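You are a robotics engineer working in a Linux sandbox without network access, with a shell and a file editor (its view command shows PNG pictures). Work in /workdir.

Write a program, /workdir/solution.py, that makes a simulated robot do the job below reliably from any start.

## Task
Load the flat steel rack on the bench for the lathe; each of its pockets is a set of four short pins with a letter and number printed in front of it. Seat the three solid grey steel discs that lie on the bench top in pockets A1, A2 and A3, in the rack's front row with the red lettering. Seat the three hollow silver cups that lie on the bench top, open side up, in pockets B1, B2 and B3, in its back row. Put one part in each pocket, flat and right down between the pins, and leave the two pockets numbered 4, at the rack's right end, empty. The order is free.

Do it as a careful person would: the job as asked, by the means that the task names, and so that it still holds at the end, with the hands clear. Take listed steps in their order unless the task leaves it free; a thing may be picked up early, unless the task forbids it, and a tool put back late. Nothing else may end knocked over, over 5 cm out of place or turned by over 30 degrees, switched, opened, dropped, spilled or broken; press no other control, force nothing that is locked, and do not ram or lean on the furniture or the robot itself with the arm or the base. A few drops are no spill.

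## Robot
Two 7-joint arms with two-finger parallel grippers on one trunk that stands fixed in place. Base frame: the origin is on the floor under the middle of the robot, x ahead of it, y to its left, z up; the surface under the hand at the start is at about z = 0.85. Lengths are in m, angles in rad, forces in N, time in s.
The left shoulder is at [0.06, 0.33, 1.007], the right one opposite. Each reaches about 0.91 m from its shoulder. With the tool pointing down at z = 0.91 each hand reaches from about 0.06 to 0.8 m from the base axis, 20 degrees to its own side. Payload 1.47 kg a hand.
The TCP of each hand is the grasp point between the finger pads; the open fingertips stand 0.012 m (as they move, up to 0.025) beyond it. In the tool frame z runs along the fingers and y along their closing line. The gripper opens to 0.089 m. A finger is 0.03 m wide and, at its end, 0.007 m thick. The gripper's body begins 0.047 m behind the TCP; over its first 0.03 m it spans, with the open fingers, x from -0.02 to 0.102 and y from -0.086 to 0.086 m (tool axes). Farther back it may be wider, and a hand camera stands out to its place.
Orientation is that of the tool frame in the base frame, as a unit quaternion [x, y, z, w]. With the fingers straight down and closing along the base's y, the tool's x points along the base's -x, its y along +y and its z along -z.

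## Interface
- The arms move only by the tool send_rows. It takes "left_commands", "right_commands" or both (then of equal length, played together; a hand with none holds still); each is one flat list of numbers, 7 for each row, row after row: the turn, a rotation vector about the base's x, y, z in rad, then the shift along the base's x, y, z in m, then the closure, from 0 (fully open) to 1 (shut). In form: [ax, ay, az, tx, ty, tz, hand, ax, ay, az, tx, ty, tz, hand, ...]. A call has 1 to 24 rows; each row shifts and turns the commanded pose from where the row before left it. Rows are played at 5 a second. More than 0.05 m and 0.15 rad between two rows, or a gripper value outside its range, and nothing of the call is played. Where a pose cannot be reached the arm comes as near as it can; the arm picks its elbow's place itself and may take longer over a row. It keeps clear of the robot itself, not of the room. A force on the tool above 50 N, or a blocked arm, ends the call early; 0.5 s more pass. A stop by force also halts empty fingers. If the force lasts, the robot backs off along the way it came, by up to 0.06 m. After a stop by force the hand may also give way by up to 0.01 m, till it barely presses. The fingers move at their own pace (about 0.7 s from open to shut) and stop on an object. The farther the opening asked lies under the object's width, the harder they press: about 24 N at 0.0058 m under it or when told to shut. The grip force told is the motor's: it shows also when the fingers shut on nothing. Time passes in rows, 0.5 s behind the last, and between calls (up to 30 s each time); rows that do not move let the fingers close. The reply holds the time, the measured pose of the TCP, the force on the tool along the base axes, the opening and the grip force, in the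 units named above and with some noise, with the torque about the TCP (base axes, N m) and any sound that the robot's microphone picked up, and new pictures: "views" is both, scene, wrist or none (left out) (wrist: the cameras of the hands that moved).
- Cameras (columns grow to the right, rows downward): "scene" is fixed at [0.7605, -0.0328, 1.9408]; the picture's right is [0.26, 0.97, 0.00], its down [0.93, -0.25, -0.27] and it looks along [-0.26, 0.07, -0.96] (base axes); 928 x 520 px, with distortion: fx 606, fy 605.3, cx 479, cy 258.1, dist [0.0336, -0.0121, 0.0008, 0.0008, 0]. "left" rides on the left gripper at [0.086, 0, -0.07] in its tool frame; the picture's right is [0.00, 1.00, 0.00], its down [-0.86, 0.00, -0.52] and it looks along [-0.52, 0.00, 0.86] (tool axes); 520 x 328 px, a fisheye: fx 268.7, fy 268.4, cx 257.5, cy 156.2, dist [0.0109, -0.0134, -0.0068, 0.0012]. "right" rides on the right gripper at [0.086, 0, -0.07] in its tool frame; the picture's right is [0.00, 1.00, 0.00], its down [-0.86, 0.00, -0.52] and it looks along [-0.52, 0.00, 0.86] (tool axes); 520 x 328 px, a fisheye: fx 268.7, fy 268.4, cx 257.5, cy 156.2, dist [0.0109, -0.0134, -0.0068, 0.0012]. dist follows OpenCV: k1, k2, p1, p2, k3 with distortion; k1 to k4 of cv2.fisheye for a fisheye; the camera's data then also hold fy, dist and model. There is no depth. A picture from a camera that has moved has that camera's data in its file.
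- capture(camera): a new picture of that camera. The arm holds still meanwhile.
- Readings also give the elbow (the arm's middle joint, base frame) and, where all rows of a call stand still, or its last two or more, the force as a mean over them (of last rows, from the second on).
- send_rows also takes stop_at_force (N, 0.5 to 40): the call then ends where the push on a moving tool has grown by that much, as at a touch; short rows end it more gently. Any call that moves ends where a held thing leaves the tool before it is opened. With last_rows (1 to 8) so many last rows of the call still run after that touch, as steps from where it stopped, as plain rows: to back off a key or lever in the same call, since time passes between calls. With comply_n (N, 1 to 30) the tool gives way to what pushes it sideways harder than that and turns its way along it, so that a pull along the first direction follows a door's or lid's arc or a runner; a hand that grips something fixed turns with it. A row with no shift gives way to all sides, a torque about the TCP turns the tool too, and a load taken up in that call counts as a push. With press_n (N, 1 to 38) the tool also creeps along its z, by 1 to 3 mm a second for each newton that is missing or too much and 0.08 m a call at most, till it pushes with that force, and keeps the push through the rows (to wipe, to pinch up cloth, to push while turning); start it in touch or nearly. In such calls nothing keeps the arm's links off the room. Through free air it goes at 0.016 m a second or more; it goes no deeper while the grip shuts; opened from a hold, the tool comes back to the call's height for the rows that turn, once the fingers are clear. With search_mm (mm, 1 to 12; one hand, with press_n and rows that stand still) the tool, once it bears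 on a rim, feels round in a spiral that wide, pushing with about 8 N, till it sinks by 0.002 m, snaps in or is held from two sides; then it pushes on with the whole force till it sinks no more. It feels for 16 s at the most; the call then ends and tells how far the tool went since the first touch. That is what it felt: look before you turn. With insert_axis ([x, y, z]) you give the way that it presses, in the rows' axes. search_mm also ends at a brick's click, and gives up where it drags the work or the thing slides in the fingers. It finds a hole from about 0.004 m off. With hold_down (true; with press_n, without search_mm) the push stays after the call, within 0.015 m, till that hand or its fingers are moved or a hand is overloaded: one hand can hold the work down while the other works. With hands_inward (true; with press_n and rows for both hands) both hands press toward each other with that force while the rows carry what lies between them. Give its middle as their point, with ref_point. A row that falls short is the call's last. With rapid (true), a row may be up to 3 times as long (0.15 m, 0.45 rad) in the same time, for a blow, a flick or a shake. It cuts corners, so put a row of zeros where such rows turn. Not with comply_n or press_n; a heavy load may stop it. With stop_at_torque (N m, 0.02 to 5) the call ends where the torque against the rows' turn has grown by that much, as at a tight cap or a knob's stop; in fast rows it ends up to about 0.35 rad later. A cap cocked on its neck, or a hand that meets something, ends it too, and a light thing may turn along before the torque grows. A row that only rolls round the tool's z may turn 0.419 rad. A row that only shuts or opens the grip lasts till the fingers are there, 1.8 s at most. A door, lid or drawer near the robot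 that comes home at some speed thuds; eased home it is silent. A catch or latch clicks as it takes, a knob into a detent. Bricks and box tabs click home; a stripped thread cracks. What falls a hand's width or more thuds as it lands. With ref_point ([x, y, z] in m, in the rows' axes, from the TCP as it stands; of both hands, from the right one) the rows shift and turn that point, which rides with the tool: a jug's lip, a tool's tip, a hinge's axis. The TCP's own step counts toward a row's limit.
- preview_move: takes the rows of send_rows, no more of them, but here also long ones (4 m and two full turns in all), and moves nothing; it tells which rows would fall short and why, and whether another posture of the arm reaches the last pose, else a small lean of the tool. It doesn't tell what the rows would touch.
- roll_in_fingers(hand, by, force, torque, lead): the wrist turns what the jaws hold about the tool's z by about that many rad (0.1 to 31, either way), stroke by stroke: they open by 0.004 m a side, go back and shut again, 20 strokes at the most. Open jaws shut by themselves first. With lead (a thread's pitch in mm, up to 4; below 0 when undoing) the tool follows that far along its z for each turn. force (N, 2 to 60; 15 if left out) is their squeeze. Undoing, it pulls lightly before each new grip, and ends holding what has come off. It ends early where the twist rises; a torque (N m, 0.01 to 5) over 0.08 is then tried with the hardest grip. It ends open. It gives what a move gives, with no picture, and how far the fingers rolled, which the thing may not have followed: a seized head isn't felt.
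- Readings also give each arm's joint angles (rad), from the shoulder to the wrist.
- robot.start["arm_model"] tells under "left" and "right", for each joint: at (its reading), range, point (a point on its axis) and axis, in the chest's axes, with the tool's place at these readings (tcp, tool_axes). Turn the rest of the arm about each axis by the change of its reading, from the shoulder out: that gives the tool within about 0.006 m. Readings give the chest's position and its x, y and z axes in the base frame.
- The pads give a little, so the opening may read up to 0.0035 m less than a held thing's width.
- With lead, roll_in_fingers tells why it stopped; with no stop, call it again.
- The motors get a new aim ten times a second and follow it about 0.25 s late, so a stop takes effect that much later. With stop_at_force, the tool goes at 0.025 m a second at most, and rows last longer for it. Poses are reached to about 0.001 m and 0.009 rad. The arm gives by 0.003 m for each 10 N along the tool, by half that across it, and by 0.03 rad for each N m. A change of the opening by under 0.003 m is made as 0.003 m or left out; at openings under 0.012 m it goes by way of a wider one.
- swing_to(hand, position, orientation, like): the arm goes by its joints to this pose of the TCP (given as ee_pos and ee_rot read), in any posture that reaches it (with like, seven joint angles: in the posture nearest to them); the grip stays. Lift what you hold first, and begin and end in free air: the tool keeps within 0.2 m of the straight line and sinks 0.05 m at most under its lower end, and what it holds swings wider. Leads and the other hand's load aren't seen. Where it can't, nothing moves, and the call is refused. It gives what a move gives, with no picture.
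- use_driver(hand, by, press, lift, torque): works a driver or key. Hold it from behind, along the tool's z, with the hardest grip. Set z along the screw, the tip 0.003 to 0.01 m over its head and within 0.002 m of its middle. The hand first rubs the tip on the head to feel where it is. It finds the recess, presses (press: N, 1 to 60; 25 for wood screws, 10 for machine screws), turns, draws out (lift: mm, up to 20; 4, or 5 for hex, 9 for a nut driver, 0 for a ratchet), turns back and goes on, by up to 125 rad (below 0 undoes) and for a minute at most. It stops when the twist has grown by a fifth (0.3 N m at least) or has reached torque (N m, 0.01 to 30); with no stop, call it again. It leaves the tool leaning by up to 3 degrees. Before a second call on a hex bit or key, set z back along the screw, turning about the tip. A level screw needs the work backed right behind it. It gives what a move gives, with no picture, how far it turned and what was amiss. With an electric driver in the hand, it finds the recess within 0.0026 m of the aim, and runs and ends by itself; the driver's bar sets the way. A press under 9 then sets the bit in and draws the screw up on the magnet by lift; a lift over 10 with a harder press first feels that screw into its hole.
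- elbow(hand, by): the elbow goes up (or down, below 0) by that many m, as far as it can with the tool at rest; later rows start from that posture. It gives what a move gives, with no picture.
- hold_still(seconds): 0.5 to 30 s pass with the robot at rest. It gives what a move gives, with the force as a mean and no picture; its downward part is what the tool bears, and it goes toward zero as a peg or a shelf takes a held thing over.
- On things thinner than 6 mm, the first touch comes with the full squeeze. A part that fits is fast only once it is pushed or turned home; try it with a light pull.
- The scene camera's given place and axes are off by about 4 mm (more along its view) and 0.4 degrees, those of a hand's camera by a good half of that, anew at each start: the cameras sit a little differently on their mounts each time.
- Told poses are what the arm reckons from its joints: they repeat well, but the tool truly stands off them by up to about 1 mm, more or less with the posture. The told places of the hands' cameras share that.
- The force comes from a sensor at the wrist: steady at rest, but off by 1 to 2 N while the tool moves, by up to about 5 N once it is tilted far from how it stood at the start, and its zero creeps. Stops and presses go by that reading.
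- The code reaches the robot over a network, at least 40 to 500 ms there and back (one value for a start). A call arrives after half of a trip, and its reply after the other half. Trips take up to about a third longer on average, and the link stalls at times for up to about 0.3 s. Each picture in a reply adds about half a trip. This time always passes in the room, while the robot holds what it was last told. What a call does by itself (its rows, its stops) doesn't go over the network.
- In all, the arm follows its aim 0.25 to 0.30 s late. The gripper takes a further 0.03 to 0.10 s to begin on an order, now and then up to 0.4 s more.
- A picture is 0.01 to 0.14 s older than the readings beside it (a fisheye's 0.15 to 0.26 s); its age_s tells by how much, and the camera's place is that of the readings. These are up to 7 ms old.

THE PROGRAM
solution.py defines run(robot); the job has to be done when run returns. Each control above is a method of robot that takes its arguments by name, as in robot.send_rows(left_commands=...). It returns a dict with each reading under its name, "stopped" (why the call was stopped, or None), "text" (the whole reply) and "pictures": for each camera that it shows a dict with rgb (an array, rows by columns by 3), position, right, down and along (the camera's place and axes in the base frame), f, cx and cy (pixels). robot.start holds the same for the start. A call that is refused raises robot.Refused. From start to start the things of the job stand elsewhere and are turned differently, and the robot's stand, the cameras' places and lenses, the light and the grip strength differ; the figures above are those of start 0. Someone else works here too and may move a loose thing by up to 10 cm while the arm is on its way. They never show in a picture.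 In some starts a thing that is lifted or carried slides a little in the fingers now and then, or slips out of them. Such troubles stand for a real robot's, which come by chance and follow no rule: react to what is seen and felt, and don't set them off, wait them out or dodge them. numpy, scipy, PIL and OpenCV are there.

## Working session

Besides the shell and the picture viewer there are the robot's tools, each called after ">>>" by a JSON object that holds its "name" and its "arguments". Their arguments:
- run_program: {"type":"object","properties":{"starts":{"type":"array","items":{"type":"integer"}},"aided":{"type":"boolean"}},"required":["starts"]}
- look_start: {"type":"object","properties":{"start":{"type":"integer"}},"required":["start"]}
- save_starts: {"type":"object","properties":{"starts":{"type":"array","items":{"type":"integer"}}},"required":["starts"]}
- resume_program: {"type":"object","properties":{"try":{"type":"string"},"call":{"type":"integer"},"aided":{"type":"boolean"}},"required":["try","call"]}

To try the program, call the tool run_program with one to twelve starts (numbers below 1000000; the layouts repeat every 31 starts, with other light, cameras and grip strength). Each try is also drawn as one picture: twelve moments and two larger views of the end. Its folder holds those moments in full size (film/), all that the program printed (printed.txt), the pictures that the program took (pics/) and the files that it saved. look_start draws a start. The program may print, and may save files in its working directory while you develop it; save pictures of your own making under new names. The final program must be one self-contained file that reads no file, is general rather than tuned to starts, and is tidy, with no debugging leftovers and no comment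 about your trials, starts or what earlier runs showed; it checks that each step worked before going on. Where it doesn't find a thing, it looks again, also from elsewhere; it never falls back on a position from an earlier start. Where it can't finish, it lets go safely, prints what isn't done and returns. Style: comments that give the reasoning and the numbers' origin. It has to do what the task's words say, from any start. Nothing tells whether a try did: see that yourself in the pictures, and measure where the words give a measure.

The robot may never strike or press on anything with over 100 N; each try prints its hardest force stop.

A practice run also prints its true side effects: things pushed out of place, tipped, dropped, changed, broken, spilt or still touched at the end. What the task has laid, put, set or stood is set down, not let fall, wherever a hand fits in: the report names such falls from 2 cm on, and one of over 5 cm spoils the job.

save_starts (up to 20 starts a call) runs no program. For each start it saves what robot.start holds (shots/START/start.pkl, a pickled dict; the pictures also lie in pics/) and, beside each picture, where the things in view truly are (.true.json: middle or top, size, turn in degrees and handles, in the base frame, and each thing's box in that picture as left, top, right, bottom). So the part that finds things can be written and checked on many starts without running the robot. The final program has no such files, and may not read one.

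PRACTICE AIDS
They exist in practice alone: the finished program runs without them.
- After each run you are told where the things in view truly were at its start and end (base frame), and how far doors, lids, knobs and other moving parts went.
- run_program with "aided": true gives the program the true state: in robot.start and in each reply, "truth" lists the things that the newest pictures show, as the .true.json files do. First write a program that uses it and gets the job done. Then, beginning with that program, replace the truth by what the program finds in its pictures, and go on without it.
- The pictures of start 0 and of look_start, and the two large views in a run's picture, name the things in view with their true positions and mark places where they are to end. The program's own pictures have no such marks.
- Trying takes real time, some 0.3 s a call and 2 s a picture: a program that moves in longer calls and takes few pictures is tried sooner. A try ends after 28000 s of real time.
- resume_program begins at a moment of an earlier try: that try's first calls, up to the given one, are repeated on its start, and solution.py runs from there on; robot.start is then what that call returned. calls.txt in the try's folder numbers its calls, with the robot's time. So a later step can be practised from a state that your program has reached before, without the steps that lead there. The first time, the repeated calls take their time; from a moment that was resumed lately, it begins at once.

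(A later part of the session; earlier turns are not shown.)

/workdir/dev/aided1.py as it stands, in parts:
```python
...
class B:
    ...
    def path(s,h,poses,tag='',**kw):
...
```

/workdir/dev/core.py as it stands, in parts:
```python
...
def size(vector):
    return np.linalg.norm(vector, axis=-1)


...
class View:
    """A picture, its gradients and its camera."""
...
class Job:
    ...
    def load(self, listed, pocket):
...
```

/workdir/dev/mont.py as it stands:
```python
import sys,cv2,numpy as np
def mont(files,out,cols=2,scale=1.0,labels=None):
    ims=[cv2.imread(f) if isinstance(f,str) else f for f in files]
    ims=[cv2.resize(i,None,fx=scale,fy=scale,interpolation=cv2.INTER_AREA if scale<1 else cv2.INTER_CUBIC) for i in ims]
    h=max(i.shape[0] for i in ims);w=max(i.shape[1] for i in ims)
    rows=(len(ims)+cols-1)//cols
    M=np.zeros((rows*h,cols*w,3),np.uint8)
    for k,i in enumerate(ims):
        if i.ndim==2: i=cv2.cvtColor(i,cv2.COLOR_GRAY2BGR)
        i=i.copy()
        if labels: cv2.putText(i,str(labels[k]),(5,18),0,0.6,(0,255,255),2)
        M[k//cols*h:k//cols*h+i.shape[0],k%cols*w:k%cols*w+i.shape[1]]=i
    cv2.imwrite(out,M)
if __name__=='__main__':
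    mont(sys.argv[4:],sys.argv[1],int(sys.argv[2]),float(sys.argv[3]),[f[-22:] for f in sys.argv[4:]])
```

```bash
cd /workdir; grep -v "   rows" runs/005_start0/log.txt | cut -c1-260 | head -150
```

```text
[0 0.0] search_rack [  664.4  -198.7   862.2    -0.      0.  -1572.5] (4.0s)
[7 20.2] search_rack [  664.4  -198.6   862.3    -0.      0.  -1572.6] (3.4s)
[7 20.2] parts_in_scene cup [  21.  -166.5    1.5] t[0. 0.] <cup err [ 1.  -1.5  0.5] tilt 0>; cup [-139.5 -166.5    1.5] t[0. 0.] <cup err [ 0.5 -1.5  0.5] tilt 0>; cup [-300.  -168.     1.5] t[0. 0.] <cup err [ 0.  -3.   0.5] tilt 0>; disc [-397.5 -282.     
[7 20.2] survey ended (9.2s)
[7 20.2] next_move =========== cup [  21.  -166.5    1.5] t[0. 0.] <cup err [ 1.  -1.5  0.5] tilt 0> -> B3 (0.0s)
[11 32.3] look #2 right [  61.3 -105.5  130.1] (0.0s)
[11 32.3] fit_rack [ 2.3  0.8  3.4 -0.2 -3.   2.2] (1.4s)
[14 37.3] look #3 right [  20.5 -220.9  130.5] (0.0s)
[14 37.3] flat_parts 0.61 cup [  19.7 -164.8    1.8] t[ 0.2 -0.1] <cup err [-0.3  0.2  0.8] tilt 0>; 0.55 disc [   5.9 -267.7    1.5] t[-0.5  0.2] <disc err [-0.1  0.3 -0.5] tilt 0> (0.9s)
[14 37.3] plan_grip heading -0.00 z [  0.   34.3 -93.9] offset [ 0. -5. 15.] (0.4s)
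[18 43.2] look #4 right [  19.3 -169.8   58.8] (0.0s)
[18 43.2] locate 0.54 cup [  20.1 -164.9    1.2] t[0.1 0. ] <cup err [0.1 0.1 0.2] tilt 0> (0.2s)
[21 46.2] look #5 right [  19.3 -169.8   58.7] (0.0s)
[21 46.2] locate 0.55 cup [  20.1 -165.1    0.8] t[-0.1  0.1] <cup err [ 0.1 -0.1 -0.2] tilt 0> (0.2s)
[24 50.8] look #6 right [  20.9 -170.2   15.8] (0.0s)
[24 50.8] locate 0.52 cup [  20.3 -165.6    0.5] t[-0.4  0.2] <cup err [ 0.3 -0.6 -0.5] tilt 0> (0.3s)
[30 60.3] look #7 right [56.9 46.1 59.4] (0.0s)
[30 60.3] locate 0.45 cup [57.1 51.3 44.5] t[0.2 0.7] <cup err [ 1.1  0.3 -0.5] tilt 0> (0.6s)
[30 60.3] fit_rack [ 0.6  0.2  0.2 -0.4 -0.1 -0.4] (0.0s)
[33 63.7] look #8 right [54.8 44.7 53. ] (0.0s)
[33 63.7] locate 0.44 cup [55.1 50.1 38. ] t[ 0.3 -0. ] <cup err [0.1 0.1 0. ] tilt 0> (0.7s)
[33 63.7] fit_rack [ 0.3  0.2  0.1 -0.5  0.1 -0.3] (0.0s)
[37 71.4] look #9 right [55.3 45.4 28.1] (0.0s)
[37 71.4] locate 0.45 cup [55.8 50.8 13.2] t[0.  0.9] <cup err [ 0.8 -0.2 -0.8] tilt 0> (0.3s)
[37 71.4] fit_rack [ 0.7  0.1  0.2 -0.4 -0.3 -0.2] (0.0s)
[41 76.4] look #10 right [55.3 45.  70. ] (0.0s)
[41 76.4] locate 0.51 cup [55.1 50.2 13. ] t[0.2 0.9] <cup err [0.1 0.2 0. ] tilt 0> (0.2s)
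[41 76.4] load ended (5.7s)
[41 76.4] next_move =========== cup [-139.5 -166.5    1.5] t[0. 0.] <cup err [ 0.5 -1.5  0.5] tilt 0> -> B2 (0.0s)
[46 83.8] look #11 right [-139.1 -221.7  129.5] (0.0s)
[46 83.8] flat_parts 0.61 cup [-140.3 -164.9    2.2] t[0.2 0.1] <cup err [-0.3  0.1  1.2] tilt 0>; 0.50 disc [   5.7 -267.1    1.4] t[-0.1 -0.1] <disc err [-0.3  0.9 -0.6] tilt 0> (0.9s)
[46 83.8] plan_grip heading -0.00 z [  0.   34.3 -93.9] offset [ 0. -5. 15.] (0.4s)
[50 89.8] look #12 right [-140.5 -170.2   58.3] (0.0s)
[50 89.8] locate 0.53 cup [-139.9 -164.9    0.6] t[0.5 0.1] <cup err [ 0.1  0.1 -0.4] tilt 0> (0.2s)
[53 92.8] look #13 right [-140.4 -170.4   58.2] (0.0s)
[53 92.8] locate 0.53 cup [-139.9 -165.1    0.3] t[0.4 0.2] <cup err [ 0.1 -0.1 -0.7] tilt 0> (0.1s)
[56 97.5] look #14 right [-138.9 -170.2   16.7] (0.0s)
[56 97.5] locate 0.48 cup [-139.6 -165.1    0.7] t[0.1 0.2] <cup err [ 0.4 -0.1 -0.3] tilt 0> (0.2s)
[62 107.1] look #15 right [-53.6  44.9  60.1] (0.0s)
[62 107.1] locate 0.44 cup [-53.4  49.1  42.6] t[-1.1  0.7] <cup err [ 0.6 -0.9 -2.4] tilt 0> (0.5s)
[62 107.1] fit_rack [ 0.2  0.2 -0.2 -0.4  0.4  0.2] (0.0s)
[65 110.5] look #16 right [-55.7  45.9  55.1] (0.0s)
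[65 110.5] locate 0.46 cup [-55.4  50.7  38.6] t[0.3 0.7] <cup err [ 0.6 -0.3 -1.4] tilt 1> (0.6s)
[65 110.5] fit_rack [ 0.5  0.1 -0.  -0.2  0.7  0.3] (0.0s)
[68 113.8] look #17 right [-54.4  44.7  53.9] (0.0s)
[68 113.8] locate 0.48 cup [-54.2  50.   37.6] t[0.4 0.1] <cup err [ 0.8 -0.  -1.4] tilt 1> (0.7s)
[68 113.8] fit_rack [ 0.3  0.3  0.1 -0.4  0.4 -0.2] (0.0s)
[72 121.5] look #18 right [-54.7  45.3  28.8] (0.0s)
[72 121.5] locate 0.48 cup [-54.5  50.9  12.9] t[-0.3 -0.1] <cup err [ 0.5 -0.1 -1.1] tilt 0> (1.3s)
[72 121.5] fit_rack [ 0.3  0.2 -0.1 -0.6  0.1  0.2] (0.0s)
[76 127.5] look #19 right [-54.5  45.3  70.4] (0.0s)
[76 127.5] locate 0.46 cup [-54.5  50.6  11.9] t[-0.  -0.2] <cup err [ 0.5 -0.4 -1.1] tilt 0> (0.1s)
[76 127.5] load ended (5.6s)
[76 127.5] next_move =========== cup [-300.  -168.     1.5] t[0. 0.] <cup err [ 0.  -3.   0.5] tilt 0> -> B1 (0.0s)
[81 136.2] look #20 right [-299.7 -223.1  130.3] (0.0s)
[81 136.2] flat_parts 0.57 cup [-300.2 -164.5    1.9] t[ 0.1 -0. ] <cup err [-0.2  0.5  0.9] tilt 0> (0.5s)
[81 136.2] plan_grip heading -0.00 z [  0.   34.3 -93.9] offset [ 0. -5. 15.] (0.3s)
[85 141.8] look #21 right [-299.6 -170.3   58.8] (0.0s)
[85 141.8] locate 0.54 cup [-300.2 -164.4    1.4] t[0.4 0. ] <cup err [-0.2  0.6  0.4] tilt 0> (0.1s)
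[88 144.9] look #22 right [-300.3 -168.9   59.1] (0.0s)
[88 144.9] locate 0.48 cup [-300.  -165.1   -0.1] t[ 0.6 -0. ] <cup err [-0.  -0.1 -1.1] tilt 0> (0.1s)
[91 149.6] look #23 right [-300.2 -170.1   16.4] (0.0s)
[91 149.6] locate 0.47 cup [-299.5 -165.3    0.1] t[0.8 0.4] <cup err [ 0.5 -0.3 -0.9] tilt 0> (0.4s)
[97 160.5] look #24 right [-165.8   45.5   60.6] (0.0s)
[97 160.5] locate 0.46 cup [-165.8   50.1   41.7] t[-1.   0.5] <cup err [ 0.2  0.1 -0.3] tilt 1> (0.7s)
[97 160.5] fit_rack [ 0.   0.3 -0.1  0.2  0.7  0.5] (0.0s)
[100 164.0] look #25 right [-164.6   45.1   56.4] (0.0s)
[100 164.0] locate 0.44 cup [-164.3   50.3   38. ] t[0.2 1.1] <cup err [0.7 0.3 0. ] tilt 1> (0.6s)
[100 164.0] fit_rack [ 0.4  0.3 -0.  -0.1  0.5  1.3] (0.0s)
[104 171.6] look #26 right [-165.3   45.8   31.9] (0.0s)
[104 171.6] locate 0.41 cup [-165.1   51.4   13.6] t[0.2 1.3] <cup err [-0.1  0.4 -0.4] tilt 1> (1.2s)
[104 171.6] locate 0.41 cup [-165.1   51.4   13.6] t[0.2 1.4] <cup err [-0.1  0.4 -0.4] tilt 1> (6.5s)
[104 171.6] fit_rack [ 0.4  0.3 -0.1  0.1  1.   0.7] (0.0s)
[108 184.3] look #27 right [-164.7   45.4   73.7] (0.0s)
[108 184.3] locate 0.48 cup [-165.1   51.    12.2] t[0.5 1.2] <cup err [-0.1 -0.  -0.8] tilt 0> (0.3s)
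[108 184.3] load ended (11.3s)
[108 184.3] next_move =========== disc [-397.5 -282.     1. ] t[0. 0.] <disc err [ 2.5 -1.  -1. ] tilt 0> -> A1 (0.0s)
[113 192.8] look #28 right [-396.9 -335.6  130.3] (0.0s)
[113 192.8] flat_parts 0.79 disc [-400.4 -280.3   -3.3] t[0. 0.] <disc err [-0.4  0.7 -5.3] tilt 0> (0.4s)
[113 192.8] plan_grip heading -0.00 z [  0.   34.3 -93.9] offset [ 0. -5. 20.] (0.3s)
[117 199.7] look #29 right [-399.4 -285.    62.3] (0.0s)
[117 199.7] locate 0.75 disc [-400.3 -280.4    0.6] t[-0.3 -0.1] <disc err [-0.3  0.6 -1.4] tilt 0> (0.1s)
[120 202.6] look #30 right [-400.1 -284.8   64.8] (0.0s)
[120 202.6] locate 0.72 disc [-400.2 -280.5    0.7] t[-0.5 -0. ] <disc err [-0.2  0.5 -1.3] tilt 0> (0.1s)
[123 207.8] look #31 right [-400.5 -285.2   22.1] (0.0s)
[123 207.8] locate 0.77 disc [-400.1 -280.7    0.8] t[-0.4 -0. ] <disc err [-0.1  0.3 -1.2] tilt 0> (0.1s)
[129 218.3] look #32 right [-165.4  -55.1   65.6] (0.0s)
[129 218.3] locate 0.58 disc [-165.3  -50.3   44.2] t[ 0.2 -0.4] <disc err [-0.3 -0.3 -0.8] tilt 1> (0.1s)
[129 218.3] fit_rack [ 0.3  0.3  0.1 -0.   0.8  0.9] (0.0s)
[133 225.9] look #33 right [-166.   -55.3   34.7] (0.0s)
[133 225.9] locate 0.52 disc [-166.2  -50.3   13.1] t[ 0.1 -0.7] <disc err [-0.2  0.7 -0.9] tilt 0> (0.1s)
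[133 225.9] fit_rack [ 0.1  0.4  0.1 -0.2  0.7  0.7] (0.0s)
[137 230.8] look #34 right [-166.   -55.2   75.7] (0.0s)
[137 230.8] locate 0.59 disc [-166.3  -52.6    9.2] t[ 0.2 -0.5] <disc err [-0.3 -2.6 -4.8] tilt 0> (0.0s)
[137 230.8] load ended (1.6s)
[137 230.8] next_move =========== disc [   5.9 -267.7    1.5] t[-0.5  0.2] <disc err [-0.1  0.3 -0.5] tilt 0> -> A2 (0.0s)
[142 237.7] look #35 right [   5.5 -323.   130.5] (0.0s)
[142 237.7] flat_parts none (0.5s)
[145 241.2] look #36 right [ -43.8 -362.9  129.7] (0.0s)
[148 244.4] look #37 right [  55.2 -362.7  130.1] (0.0s)
[148 244.4] locate 0.39 disc [   5.1 -268.9    5.4] t[0.6 0.1] <disc err [-0.9 -0.9  3.4] tilt 0> (1.4s)
[148 244.4] locate 0.13 disc [ -40.1 -345.    12.4] t[-20.2  12.1] <disc err [-46.1 -77.   10.4] tilt 0> (1.0s)
[148 244.4] locate 0.14 disc [ 131.3 -346.2   18.1] t[-27.3 -15.5] <disc err [-84.7 -53.2  16.1] tilt 0> (1.2s)
[148 244.4] leaning_part None (3.7s)
[148 244.4] load ended (4.3s)
[148 244.4] next_move =========== disc [ 216.  -292.5    1. ] t[0. 0.] <disc err [ 0.   0.5 -1. ] tilt 0> -> A3 (0.0s)
[151 251.7] look #38 right [ 216.6 -346.9  130.1] (0.0s)
[151 251.7] flat_parts 0.62 disc [ 215.2 -293.8    1.1] t[0. 0.] <disc err [-0.8 -0.8 -0.9] tilt 0> (0.5s)
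[151 251.7] plan_grip heading 0.40 z [-13.4  31.6 -93.9] offset [ 1.9 -4.6 15. ] (0.3s)
[155 257.5] look #39 right [ 217.1 -298.6   59. ] (0.0s)
[155 257.5] locate 0.58 disc [ 216.3 -293.     1.8] t[-0.2 -0. ] <disc err [ 0.3  0.  -0.2] tilt 0> (0.1s)
[158 260.4] look #40 right [ 218.4 -297.8   58.9] (0.0s)
[158 260.4] locate 0.60 disc [ 216.1 -292.9    1.8] t[-0.  0.] <disc err [ 0.1  0.1 -0.2] tilt 0> (0.1s)
[161 264.9] look #41 right [ 218.1 -297.6   16.7] (0.0s)
[161 264.9] locate 0.70 disc [ 215.9 -293.1    1.4] t[ 0.1 -0. ] <disc err [-0.1 -0.1 -0.6] tilt 0> (0.1s)
[167 274.6] look #42 right [ 55.5 -54.8  61. ] (0.0s)
[167 274.6] locate 0.46 disc [ 55.5 -50.   45.6] t[-0.1  0.4] <disc err [ 0.5  0.  -0.4] tilt 0> (0.1s)
[167 274.6] fit_rack [ 0.3  0.1  0.  -0.3 -0.5 -0.3] (0.0s)
[171 282.4] look #43 right [ 55.7 -54.6  28.7] (0.0s)
[171 282.4] locate 0.48 disc [ 55.9 -49.8  13.5] t[-0.1  0.3] <disc err [-0.1  0.2 -0.5] tilt 0> (0.1s)
[171 282.4] fit_rack [ 0.4  0.2  0.1 -0.2 -0.1 -0.6] (0.0s)
[175 287.1] look #44 right [ 56.  -54.6  70.3] (0.0s)
[175 287.1] locate 0.39 disc [ 55.7 -49.5  14. ] t[-0.2  0.3] <disc err [-0.3  0.5 -0. ] tilt 0> (0.1s)
[175 287.1] load ended (1.8s)
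[180 294.3] look #45 right [ 379.6 -294.3  130.9] (0.0s)
[180 294.3] flat_parts none (0.6s)
[183 298.0] look #46 right [ 330.1 -334.9  130. ] (0.0s)
[186 301.3] look #47 right [ 430.2 -334.9  130.1] (0.0s)
[186 301.3] locate 0.09 disc [ 337.8 -342.6   13.5] t[-30.1  -0. ] <disc err [331.8 -74.6  11.5] tilt 0> (1.6s)
[186 301.3] locate 0.08 disc [ 424.3 -339.    17.9] t[-29.4   0.1] <disc err [418.3 -71.   15.9] tilt 0> (1.2s)
[186 301.3] locate 0.18 disc [ 301.  -345.9    3.7] t[-25.6  15.7] <disc err [295.  -77.9   1.7] tilt 0> (1.4s)
[186 301.3] leaning_part None (4.2s)
[189 309.7] look #48 right [ 189.8 -294.7  129.7] (0.0s)
[189 309.7] flat_parts none (0.8s)
[192 313.5] look #49 right [ 140.5 -335.4  130. ] (0.0s)
[195 316.8] look #50 right [ 240.  -335.3  129.8] (0.0s)
[195 316.8] locate 0.12 disc [ 145.2 -346.7    3.9] t[-30.8   0.2] <disc err [139.2 -78.7   1.9] tilt 0> (1.4s)
[195 316.8] locate 0.08 disc [ 228.8 -340.8   17.6] t[-30.7  -0.1] <disc err [222.8 -72.8  15.6] tilt 0> (1.3s)
[195 316.8] locate 0.15 disc [ 264.2 -340.4   13.4] t[-26.9 -15. ] <disc err [258.2 -72.4  11.4] tilt 0> (1.5s)
[195 316.8] leaning_part None (4.3s)
[198 326.0] look #51 right [  -0.  -295.3  129.8] (0.0s)
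[198 326.0] flat_parts none (0.7s)
[201 329.6] look #52 right [ -49.7 -334.7  130.8] (0.0s)
[204 333.7] look #53 right [  48.9 -335.   130. ] (0.0s)
[204 333.7] locate 0.10 disc [ -38.9 -341.1   17.9] t[-32.    0.1] <disc err [-44.9 -73.1  15.9] tilt 0> (1.3s)
[204 333.7] locate 0.11 disc [  45.3 -343.6    8.4] t[-26.8 -16.4] <disc err [ 39.3 -75.6   6.4] tilt 0> (1.5s)
[204 333.7] locate 0.27 disc [   4.7 -267.4    1.9] t[-0.3  0.1] <disc err [-1.3  0.6 -0.1] tilt 0> (1.6s)
[204 333.7] leaning_part None (4.5s)
[207 343.0] look #54 right [-188.9 -295.   129.9] (0.0s)
[207 343.0] flat_parts none (0.8s)
```

```bash
cd /workdir; cat > dev/sv.py <<'EOF'
import sys,pickle,numpy as np
sys.path.insert(0,'/workdir/dev')
from mont import mont
V={v['n']:v for v in pickle.load(open(f'/workdir/runs/{sys.argv[1]}/views.pkl','rb'))}
ns=[int(x) for x in sys.argv[2].split(',')]
mont([V[n]['pic']['rgb'][:,:,::-1] for n in ns],'/workdir/dev/m.png',3,1.25,[f"{n} {V[n]['caller']}" for n in ns])
EOF
python dev/sv.py 005_start0 3,35,36,37,51,53,38,44,26;  grep -v "   rows" runs/005_start2/log.txt | cut -c1-200 | grep -v -E "fit_rack|look #" | head -120; grep '!!' runs/005_start2/log.txt | cut -c1-400 | grep -v "as much as was asked"
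```

```text
[0 0.0] search_rack [  672.5  -242.3   868.1    -0.      0.  -1562.9] (3.9s)
[8 25.4] search_rack [  672.6  -242.3   868.     -0.      0.  -1563.1] (3.6s)
[8 25.4] parts_in_scene cup [  19.5 -166.5    1.5] t[0. 0.] <cup err [-0.5 -1.5  0.5] tilt 0>; cup [-141.  -165.     1.5] t[0. 0.] <cup err [-1.   0.   0.5] tilt 0>; cup [-301.5 -165.     1.5] t[0. 0.
[8 25.4] survey ended (9.1s)
[8 25.4] next_move =========== cup [  19.5 -166.5    1.5] t[0. 0.] <cup err [-0.5 -1.5  0.5] tilt 0> -> B3 (0.0s)
[15 43.0] flat_parts 0.69 cup [  20.5 -165.     1.7] t[ 0.3 -0.3] <cup err [ 0.5 -0.   0.7] tilt 0>; 0.64 disc [  98.2 -164.4    6. ] t[ 0.1 -0. ] <disc err [-0.8 -0.4  4. ] tilt 0> (1.1s)
[15 43.0] plan_grip heading -0.80 z [ 24.6  23.9 -93.9] offset [-3.6 -3.5 15. ] (0.4s)
[19 50.3] locate 0.60 cup [  20.3 -163.1    0.8] t[ 0.5 -0.2] <cup err [ 0.3  1.9 -0.2] tilt 0> (0.2s)
[22 53.6] locate 0.57 cup [  19.9 -163.4   -0.8] t[0.3 0.1] <cup err [-0.1  1.6 -1.8] tilt 0> (0.2s)
[25 58.5] locate 0.63 cup [  20.4 -163.2    0.9] t[0.7 0.1] <cup err [ 0.4  1.8 -0.1] tilt 0> (0.2s)
[31 69.2] locate 0.57 cup [52.3 50.3 46.5] t[-0.1  0.3] <cup err [ 0.3 -0.7 -0.5] tilt 0> (0.6s)
[34 73.0] locate 0.56 cup [54.9 49.8 37.5] t[-0.5  0.5] <cup err [-0.1 -0.2 -1.5] tilt 0> (0.7s)
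[38 81.1] locate 0.58 cup [54.7 49.5 12.1] t[-0.2  0.9] <cup err [-0.3 -0.5 -1.9] tilt 0> (0.8s)
[42 87.0] locate 0.57 cup [54.6 49.5 11.3] t[0.1 0.9] <cup err [-0.4 -0.5 -1.7] tilt 0> (0.3s)
[42 87.0] load ended (6.3s)
[42 87.0] next_move =========== cup [-141.  -165.     1.5] t[0. 0.] <cup err [-1.   0.   0.5] tilt 0> -> B2 (0.0s)
[47 95.0] flat_parts 0.67 cup [-139.9 -165.6    1.8] t[ 0.2 -0.1] <cup err [ 0.1 -0.6  0.8] tilt 0> (0.7s)
[47 95.0] plan_grip heading -0.00 z [  0.   34.3 -93.9] offset [ 0. -5. 15.] (0.3s)
[51 101.1] locate 0.64 cup [-139.7 -165.8    0.2] t[ 0.7 -0. ] <cup err [ 0.3 -0.8 -0.8] tilt 0> (0.1s)
[54 104.3] locate 0.65 cup [-139.7 -166.5   -1. ] t[0.5 0.2] <cup err [ 0.3 -1.5 -2. ] tilt 0> (0.1s)
[57 109.2] locate 0.60 cup [-139.4 -165.9    0.8] t[0.5 0.3] <cup err [ 0.6 -0.9 -0.2] tilt 0> (0.2s)
[63 119.5] locate 0.53 cup [-58.7  50.4  41.5] t[-0.3  0. ] <cup err [-0.7 -0.6 -1.5] tilt 1> (0.8s)
[66 123.5] locate 0.53 cup [-54.6  49.6  37.2] t[-0.4  0.4] <cup err [ 0.4 -0.4 -0.8] tilt 0> (0.6s)
[70 131.6] locate 0.52 cup [-55.1  50.3  12.4] t[-0.1  0.8] <cup err [-0.1 -0.7 -1.6] tilt 0> (0.6s)
[74 137.3] locate 0.54 cup [-55.3  50.3  11.4] t[0.1 0.7] <cup err [-0.3 -0.7 -1.6] tilt 0> (0.2s)
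[74 137.3] load ended (4.2s)
[74 137.3] next_move =========== cup [-301.5 -165.     1.5] t[0. 0.] <cup err [-1.5  0.   0.5] tilt 0> -> B1 (0.0s)
[79 145.4] flat_parts 0.68 cup [-300.3 -166.6    1.6] t[ 0.  -0.3] <cup err [-0.3 -1.6  0.6] tilt 0> (0.7s)
[79 145.4] plan_grip heading -0.00 z [  0.   34.3 -93.9] offset [ 0. -5. 15.] (0.3s)
[83 151.6] locate 0.65 cup [-299.6 -166.9    0.1] t[ 0.1 -0.1] <cup err [ 0.4 -1.9 -0.9] tilt 0> (0.2s)
[86 154.9] locate 0.64 cup [-299.7 -167.2   -0.5] t[0.2 0. ] <cup err [ 0.3 -2.2 -1.5] tilt 0> (0.1s)
[89 159.7] locate 0.66 cup [-299.6 -167.4   -0.4] t[0.2 0.3] <cup err [ 0.4 -2.4 -1.4] tilt 0> (0.2s)
[95 170.3] locate 0.61 cup [-169.    50.7   45.6] t[-0.4  0.8] <cup err [-0.  -1.3 -1.4] tilt 0> (0.3s)
[98 173.9] locate 0.60 cup [-164.5   49.2   36.9] t[-0.3  0.8] <cup err [ 0.5 -0.8 -1.1] tilt 0> (1.9s)
[102 183.1] locate 0.59 cup [-164.9   49.7   12.4] t[0.2 0.7] <cup err [ 0.1 -1.3 -1.6] tilt 0> (0.9s)
[106 189.1] locate 0.60 cup [-165.9   49.5   11.9] t[0.4 0.4] <cup err [-0.9 -1.5 -1.1] tilt 0> (0.3s)
[106 189.1] load ended (5.4s)
[106 189.1] next_move =========== disc [ -43.5 -349.5    1. ] t[0. 0.] <disc err [ 0.5 -1.5 -1. ] tilt 0> -> A1 (0.0s)
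[117 215.2] flat_parts 0.92 disc [ -44.4 -347.8   -0.2] t[ 0. -0.] <disc err [-0.4  0.2 -2.2] tilt 0> (0.5s)
[117 215.2] plan_grip heading -0.00 z [  0.   34.3 -93.9] offset [ 0. -5. 20.] (0.3s)
[121 221.2] locate 0.91 disc [ -44.3 -348.     0.1] t[-0.2  0.1] <disc err [-0.3 -0.  -1.9] tilt 0> (0.1s)
[124 224.5] locate 0.92 disc [ -44.1 -348.1    0.2] t[-0.2  0.2] <disc err [-0.1 -0.1 -1.8] tilt 0> (0.1s)
[127 229.3] locate 0.83 disc [ -44.2 -348.     2.7] t[0.1 0.2] <disc err [-0.2  0.   0.7] tilt 0> (0.1s)
[133 241.3] locate 0.65 disc [-165.4  -49.7   43.9] t[0.3 0.2] <disc err [ 0.6  0.3 -1.1] tilt 0> (0.1s)
[136 244.6] locate 0.64 disc [-164.6  -50.    38.5] t[ 0.2 -0.2] <disc err [ 0.4  0.  -0.5] tilt 1> (0.1s)
[140 252.2] locate 0.62 disc [-164.5  -49.6   13.4] t[0.2 0.3] <disc err [ 0.5 -0.6 -0.6] tilt 0> (0.1s)
[144 258.2] locate 0.75 disc [-164.7  -49.6   13.3] t[0.4 0.3] <disc err [ 0.3 -0.6 -0.7] tilt 0> (0.1s)
[144 258.2] load ended (2.9s)
[144 258.2] next_move =========== disc [  98.2 -164.4    6. ] t[ 0.1 -0. ] <disc err [-0.8 -0.4  4. ] tilt 0> -> A2 (0.0s)
[151 274.5] flat_parts 0.45 disc [  99.7 -162.8    1.4] t[0. 0.] <disc err [ 0.7  1.2 -0.6] tilt 0> (0.9s)
[151 274.5] plan_grip heading -0.00 z [  0.   34.3 -93.9] offset [ 0. -5. 15.] (0.3s)
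[155 280.7] locate 0.81 disc [ 100.1 -164.7   -0.3] t[0.3 0. ] <disc err [ 1.1 -0.7 -2.3] tilt 0> (0.0s)
[158 284.1] locate 0.76 disc [  99.9 -164.3    0. ] t[0.6 0.1] <disc err [ 0.9 -0.3 -2. ] tilt 0> (0.1s)
[161 289.0] locate 0.75 disc [  99.9 -164.3    0.5] t[0.5 0.3] <disc err [ 0.9 -0.3 -1.5] tilt 0> (0.1s)
[167 298.8] locate 0.64 disc [-57.7 -49.8  44.5] t[0.5 0. ] <disc err [ 0.3 -0.8 -1.5] tilt 0> (0.2s)
[170 302.2] locate 0.60 disc [-54.5 -50.7  37.8] t[-0.4 -0.3] <disc err [ 0.5 -0.7 -1.2] tilt 1> (0.1s)
[174 309.8] locate 0.61 disc [-54.9 -50.1  13. ] t[0.2 0.6] <disc err [ 0.1 -0.1 -1. ] tilt 0> (0.1s)
[178 315.0] locate 0.66 disc [-55.3 -50.1  12.6] t[0.5 0.6] <disc err [-0.3 -0.1 -1.4] tilt 0> (0.1s)
[178 315.0] load ended (2.3s)
[178 315.0] next_move =========== disc [ 205.5 -315.     1. ] t[0. 0.] <disc err [-1.5 -1.  -1. ] tilt 0> -> A3 (0.0s)
[183 323.0] flat_parts 0.85 disc [ 208.4 -314.1    0.4] t[0. 0.] <disc err [ 1.4 -0.1 -1.6] tilt 0> (0.5s)
[183 323.0] plan_grip heading 0.40 z [-13.4  31.6 -93.9] offset [ 1.9 -4.6 15. ] (0.4s)
[187 329.4] locate 0.80 disc [ 210.1 -314.6    1.2] t[-0.1  0.2] <disc err [ 3.1 -0.6 -0.8] tilt 0> (0.1s)
[190 332.7] locate 0.81 disc [ 210.1 -314.5    1.5] t[-0.1  0.4] <disc err [ 3.1 -0.5 -0.5] tilt 0> (0.1s)
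[193 337.5] locate 0.87 disc [ 210.  -314.6    0.8] t[0.2 0.3] <disc err [ 3.  -0.6 -1.2] tilt 0> (0.1s)
[199 348.2] locate 0.59 disc [ 53.2 -50.4  44.5] t[-0.3  0.4] <disc err [ 0.2 -0.4 -1.5] tilt 1> (0.1s)
[202 351.5] locate 0.57 disc [ 55.6 -50.2  37.8] t[-0.1 -0.2] <disc err [ 0.6 -0.2 -1.2] tilt 1> (0.1s)
[206 359.1] locate 0.57 disc [ 54.6 -49.1  12.9] t[-1.3 -1. ] <disc err [-0.4  0.9 -1.1] tilt 0> (0.1s)
[210 364.4] locate 0.49 disc [ 55.8 -49.3  13.5] t[-1.5 -0.9] <disc err [ 0.8  0.7 -0.5] tilt 0> (0.1s)
[210 364.4] load ended (2.1s)
[215 371.6] locate 0.77 cup [-55.8  50.3  14.4] t[-0.   0.9] <cup err [-0.8 -0.7  1.4] tilt 0> (0.0s)
[215 371.6] locate 0.70 cup [-164.9   50.2   12.7] t[0.7 0.6] <cup err [ 0.1 -0.8 -0.3] tilt 0> (0.0s)
[215 371.6] locate 0.61 disc [-165.7  -50.1   12.4] t[0.7 0. ] <disc err [-0.7 -1.1 -1.6] tilt 0> (0.0s)
[215 371.6] locate 0.52 disc [-55.2 -50.   12.5] t[0.2 0.3] <disc err [-0.2  0.  -1.5] tilt 0> (0.0s)
[218 375.3] locate 0.75 cup [53.6 49.4 14.3] t[-0.1  1. ] <cup err [-1.4 -0.6  1.3] tilt 0> (0.0s)
[218 375.3] locate 0.59 disc [ 54.9 -49.7   8.9] t[-1.6 -0.9] <disc err [-0.1  0.3 -5.1] tilt 0> (0.0s)
[218 375.3] inspect ended (0.3s)
```

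View /workdir/dev/m.png

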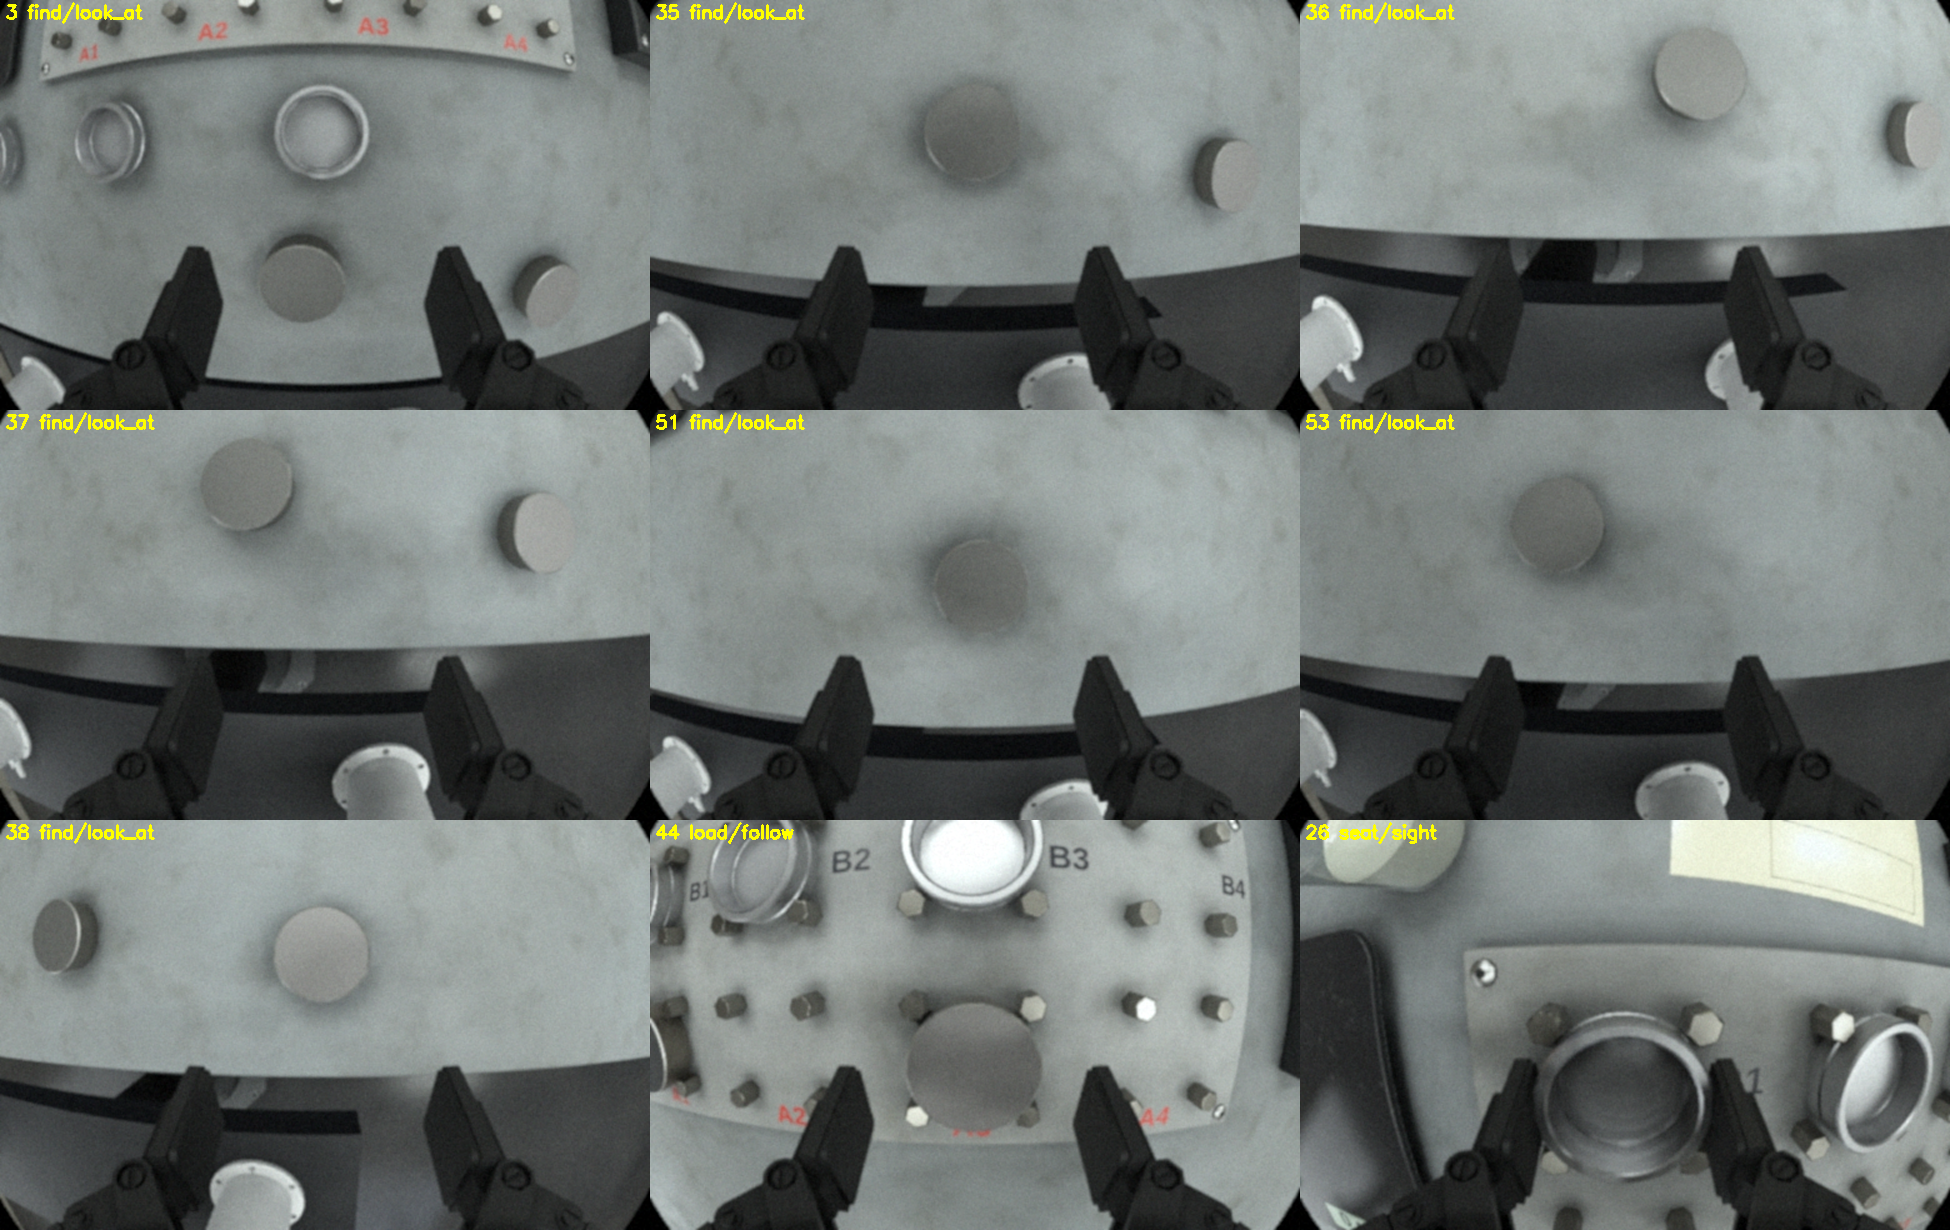

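```bash
cd /workdir; export OMP_NUM_THREADS=1 OPENBLAS_NUM_THREADS=1; cat > /tmp/n.py <<'EOF'
import sys,pickle; sys.path.insert(0,'dev')
from core import *
from lib import load
from mont import mont
np.set_printoptions(precision=2,suppress=True,linewidth=220)
V={v['n']:v for v in pickle.load(open('runs/005_start0/views.pkl','rb'))}
def cov(v):
    g=np.stack([v.gx,v.gy]).reshape(-1,3);m=size(g);g=g[(m<np.percentile(m,70))&(m>0)]
    w,U=np.linalg.eigh(np.cov(g.T));return w,U
for n in(35,44,26):
    v=View(V[n]['pic']);w,U=cov(v);print(n,v.grain,np.sqrt(w),U.T.ravel())
for s in range(0,40,3):
    d,t=load(s)
    for c in('left','right','scene'):
        v=View(d['pictures'][c]);w,U=cov(v);print(f'{c[0]} {v.grain:.2f}',np.sqrt(w),end='   ')
    print()
ims=[]
for n in(35,51,44):
    a=cv2.GaussianBlur(V[n]['pic']['rgb'].astype(np.float32),(0,0),1.0)
    ims+=[np.clip(128+(a[...,0]-a[...,1])*8,0,255).astype(np.uint8),np.clip(128+(a[...,0]-a[...,2])*8,0,255).astype(np.uint8),np.clip(a.mean(-1)*2-100,0,255).astype(np.uint8)]
mont(ims,'dev/m.png',3,1.25)
EOF
python /tmp/n.py
```

```text
35 2.0984519004821776 [0.35 0.36 0.94] [ 0.58 -0.78  0.22 -0.59 -0.22  0.78 -0.57 -0.58 -0.59]
44 2.895330476760864 [0.35 0.37 1.38] [ 0.2  -0.78  0.59 -0.8   0.22  0.56 -0.57 -0.58 -0.58]
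26 3.006137180328369 [0.36 0.37 1.4 ] [-0.59  0.78 -0.2  -0.57 -0.23  0.79 -0.57 -0.58 -0.58]
l 1.80 [0.22 0.24 0.84]   r 3.24 [0.39 0.43 1.59]   s 2.09 [0.25 0.28 1.  ]   
l 2.46 [0.21 0.25 1.19]   r 2.76 [0.22 0.28 1.35]   s 2.18 [0.26 0.28 1.08]   
l 2.04 [0.26 0.3  1.01]   r 2.54 [0.17 0.23 1.3 ]   s 1.78 [0.14 0.17 0.91]   
l 2.78 [0.21 0.32 1.34]   r 3.29 [0.33 0.43 1.64]   s 1.75 [0.16 0.18 0.83]   
l 2.41 [0.36 0.38 1.11]   r 2.92 [0.35 0.38 1.44]   s 1.69 [0.15 0.19 0.82]   
l 2.83 [0.27 0.31 1.37]   r 2.27 [0.18 0.23 1.15]   s 1.92 [0.23 0.26 0.92]   
l 2.72 [0.25 0.31 1.31]   r 2.39 [0.19 0.25 1.19]   s 1.65 [0.18 0.22 0.8 ]   
l 2.81 [0.31 0.35 1.35]   r 2.36 [0.17 0.21 1.19]   s 1.75 [0.18 0.19 0.87]   
l 2.47 [0.26 0.29 1.2 ]   r 2.70 [0.25 0.3  1.36]   s 1.49 [0.16 0.2  0.74]   
l 2.35 [0.2  0.24 1.14]   r 3.08 [0.36 0.41 1.5 ]   s 1.87 [0.23 0.26 0.91]   
l 2.83 [0.26 0.3  1.37]   r 2.34 [0.24 0.27 1.17]   s 2.03 [0.21 0.25 0.99]   
l 3.43 [0.42 0.45 1.65]   r 2.58 [0.21 0.26 1.3 ]   s 1.66 [0.14 0.18 0.79]   
l 1.99 [0.18 0.2  0.98]   r 2.83 [0.32 0.35 1.41]   s 2.44 [0.29 0.32 1.17]   
l 2.85 [0.35 0.37 1.37]   r 2.75 [0.33 0.36 1.35]   s 1.86 [0.24 0.26 0.91]   
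```

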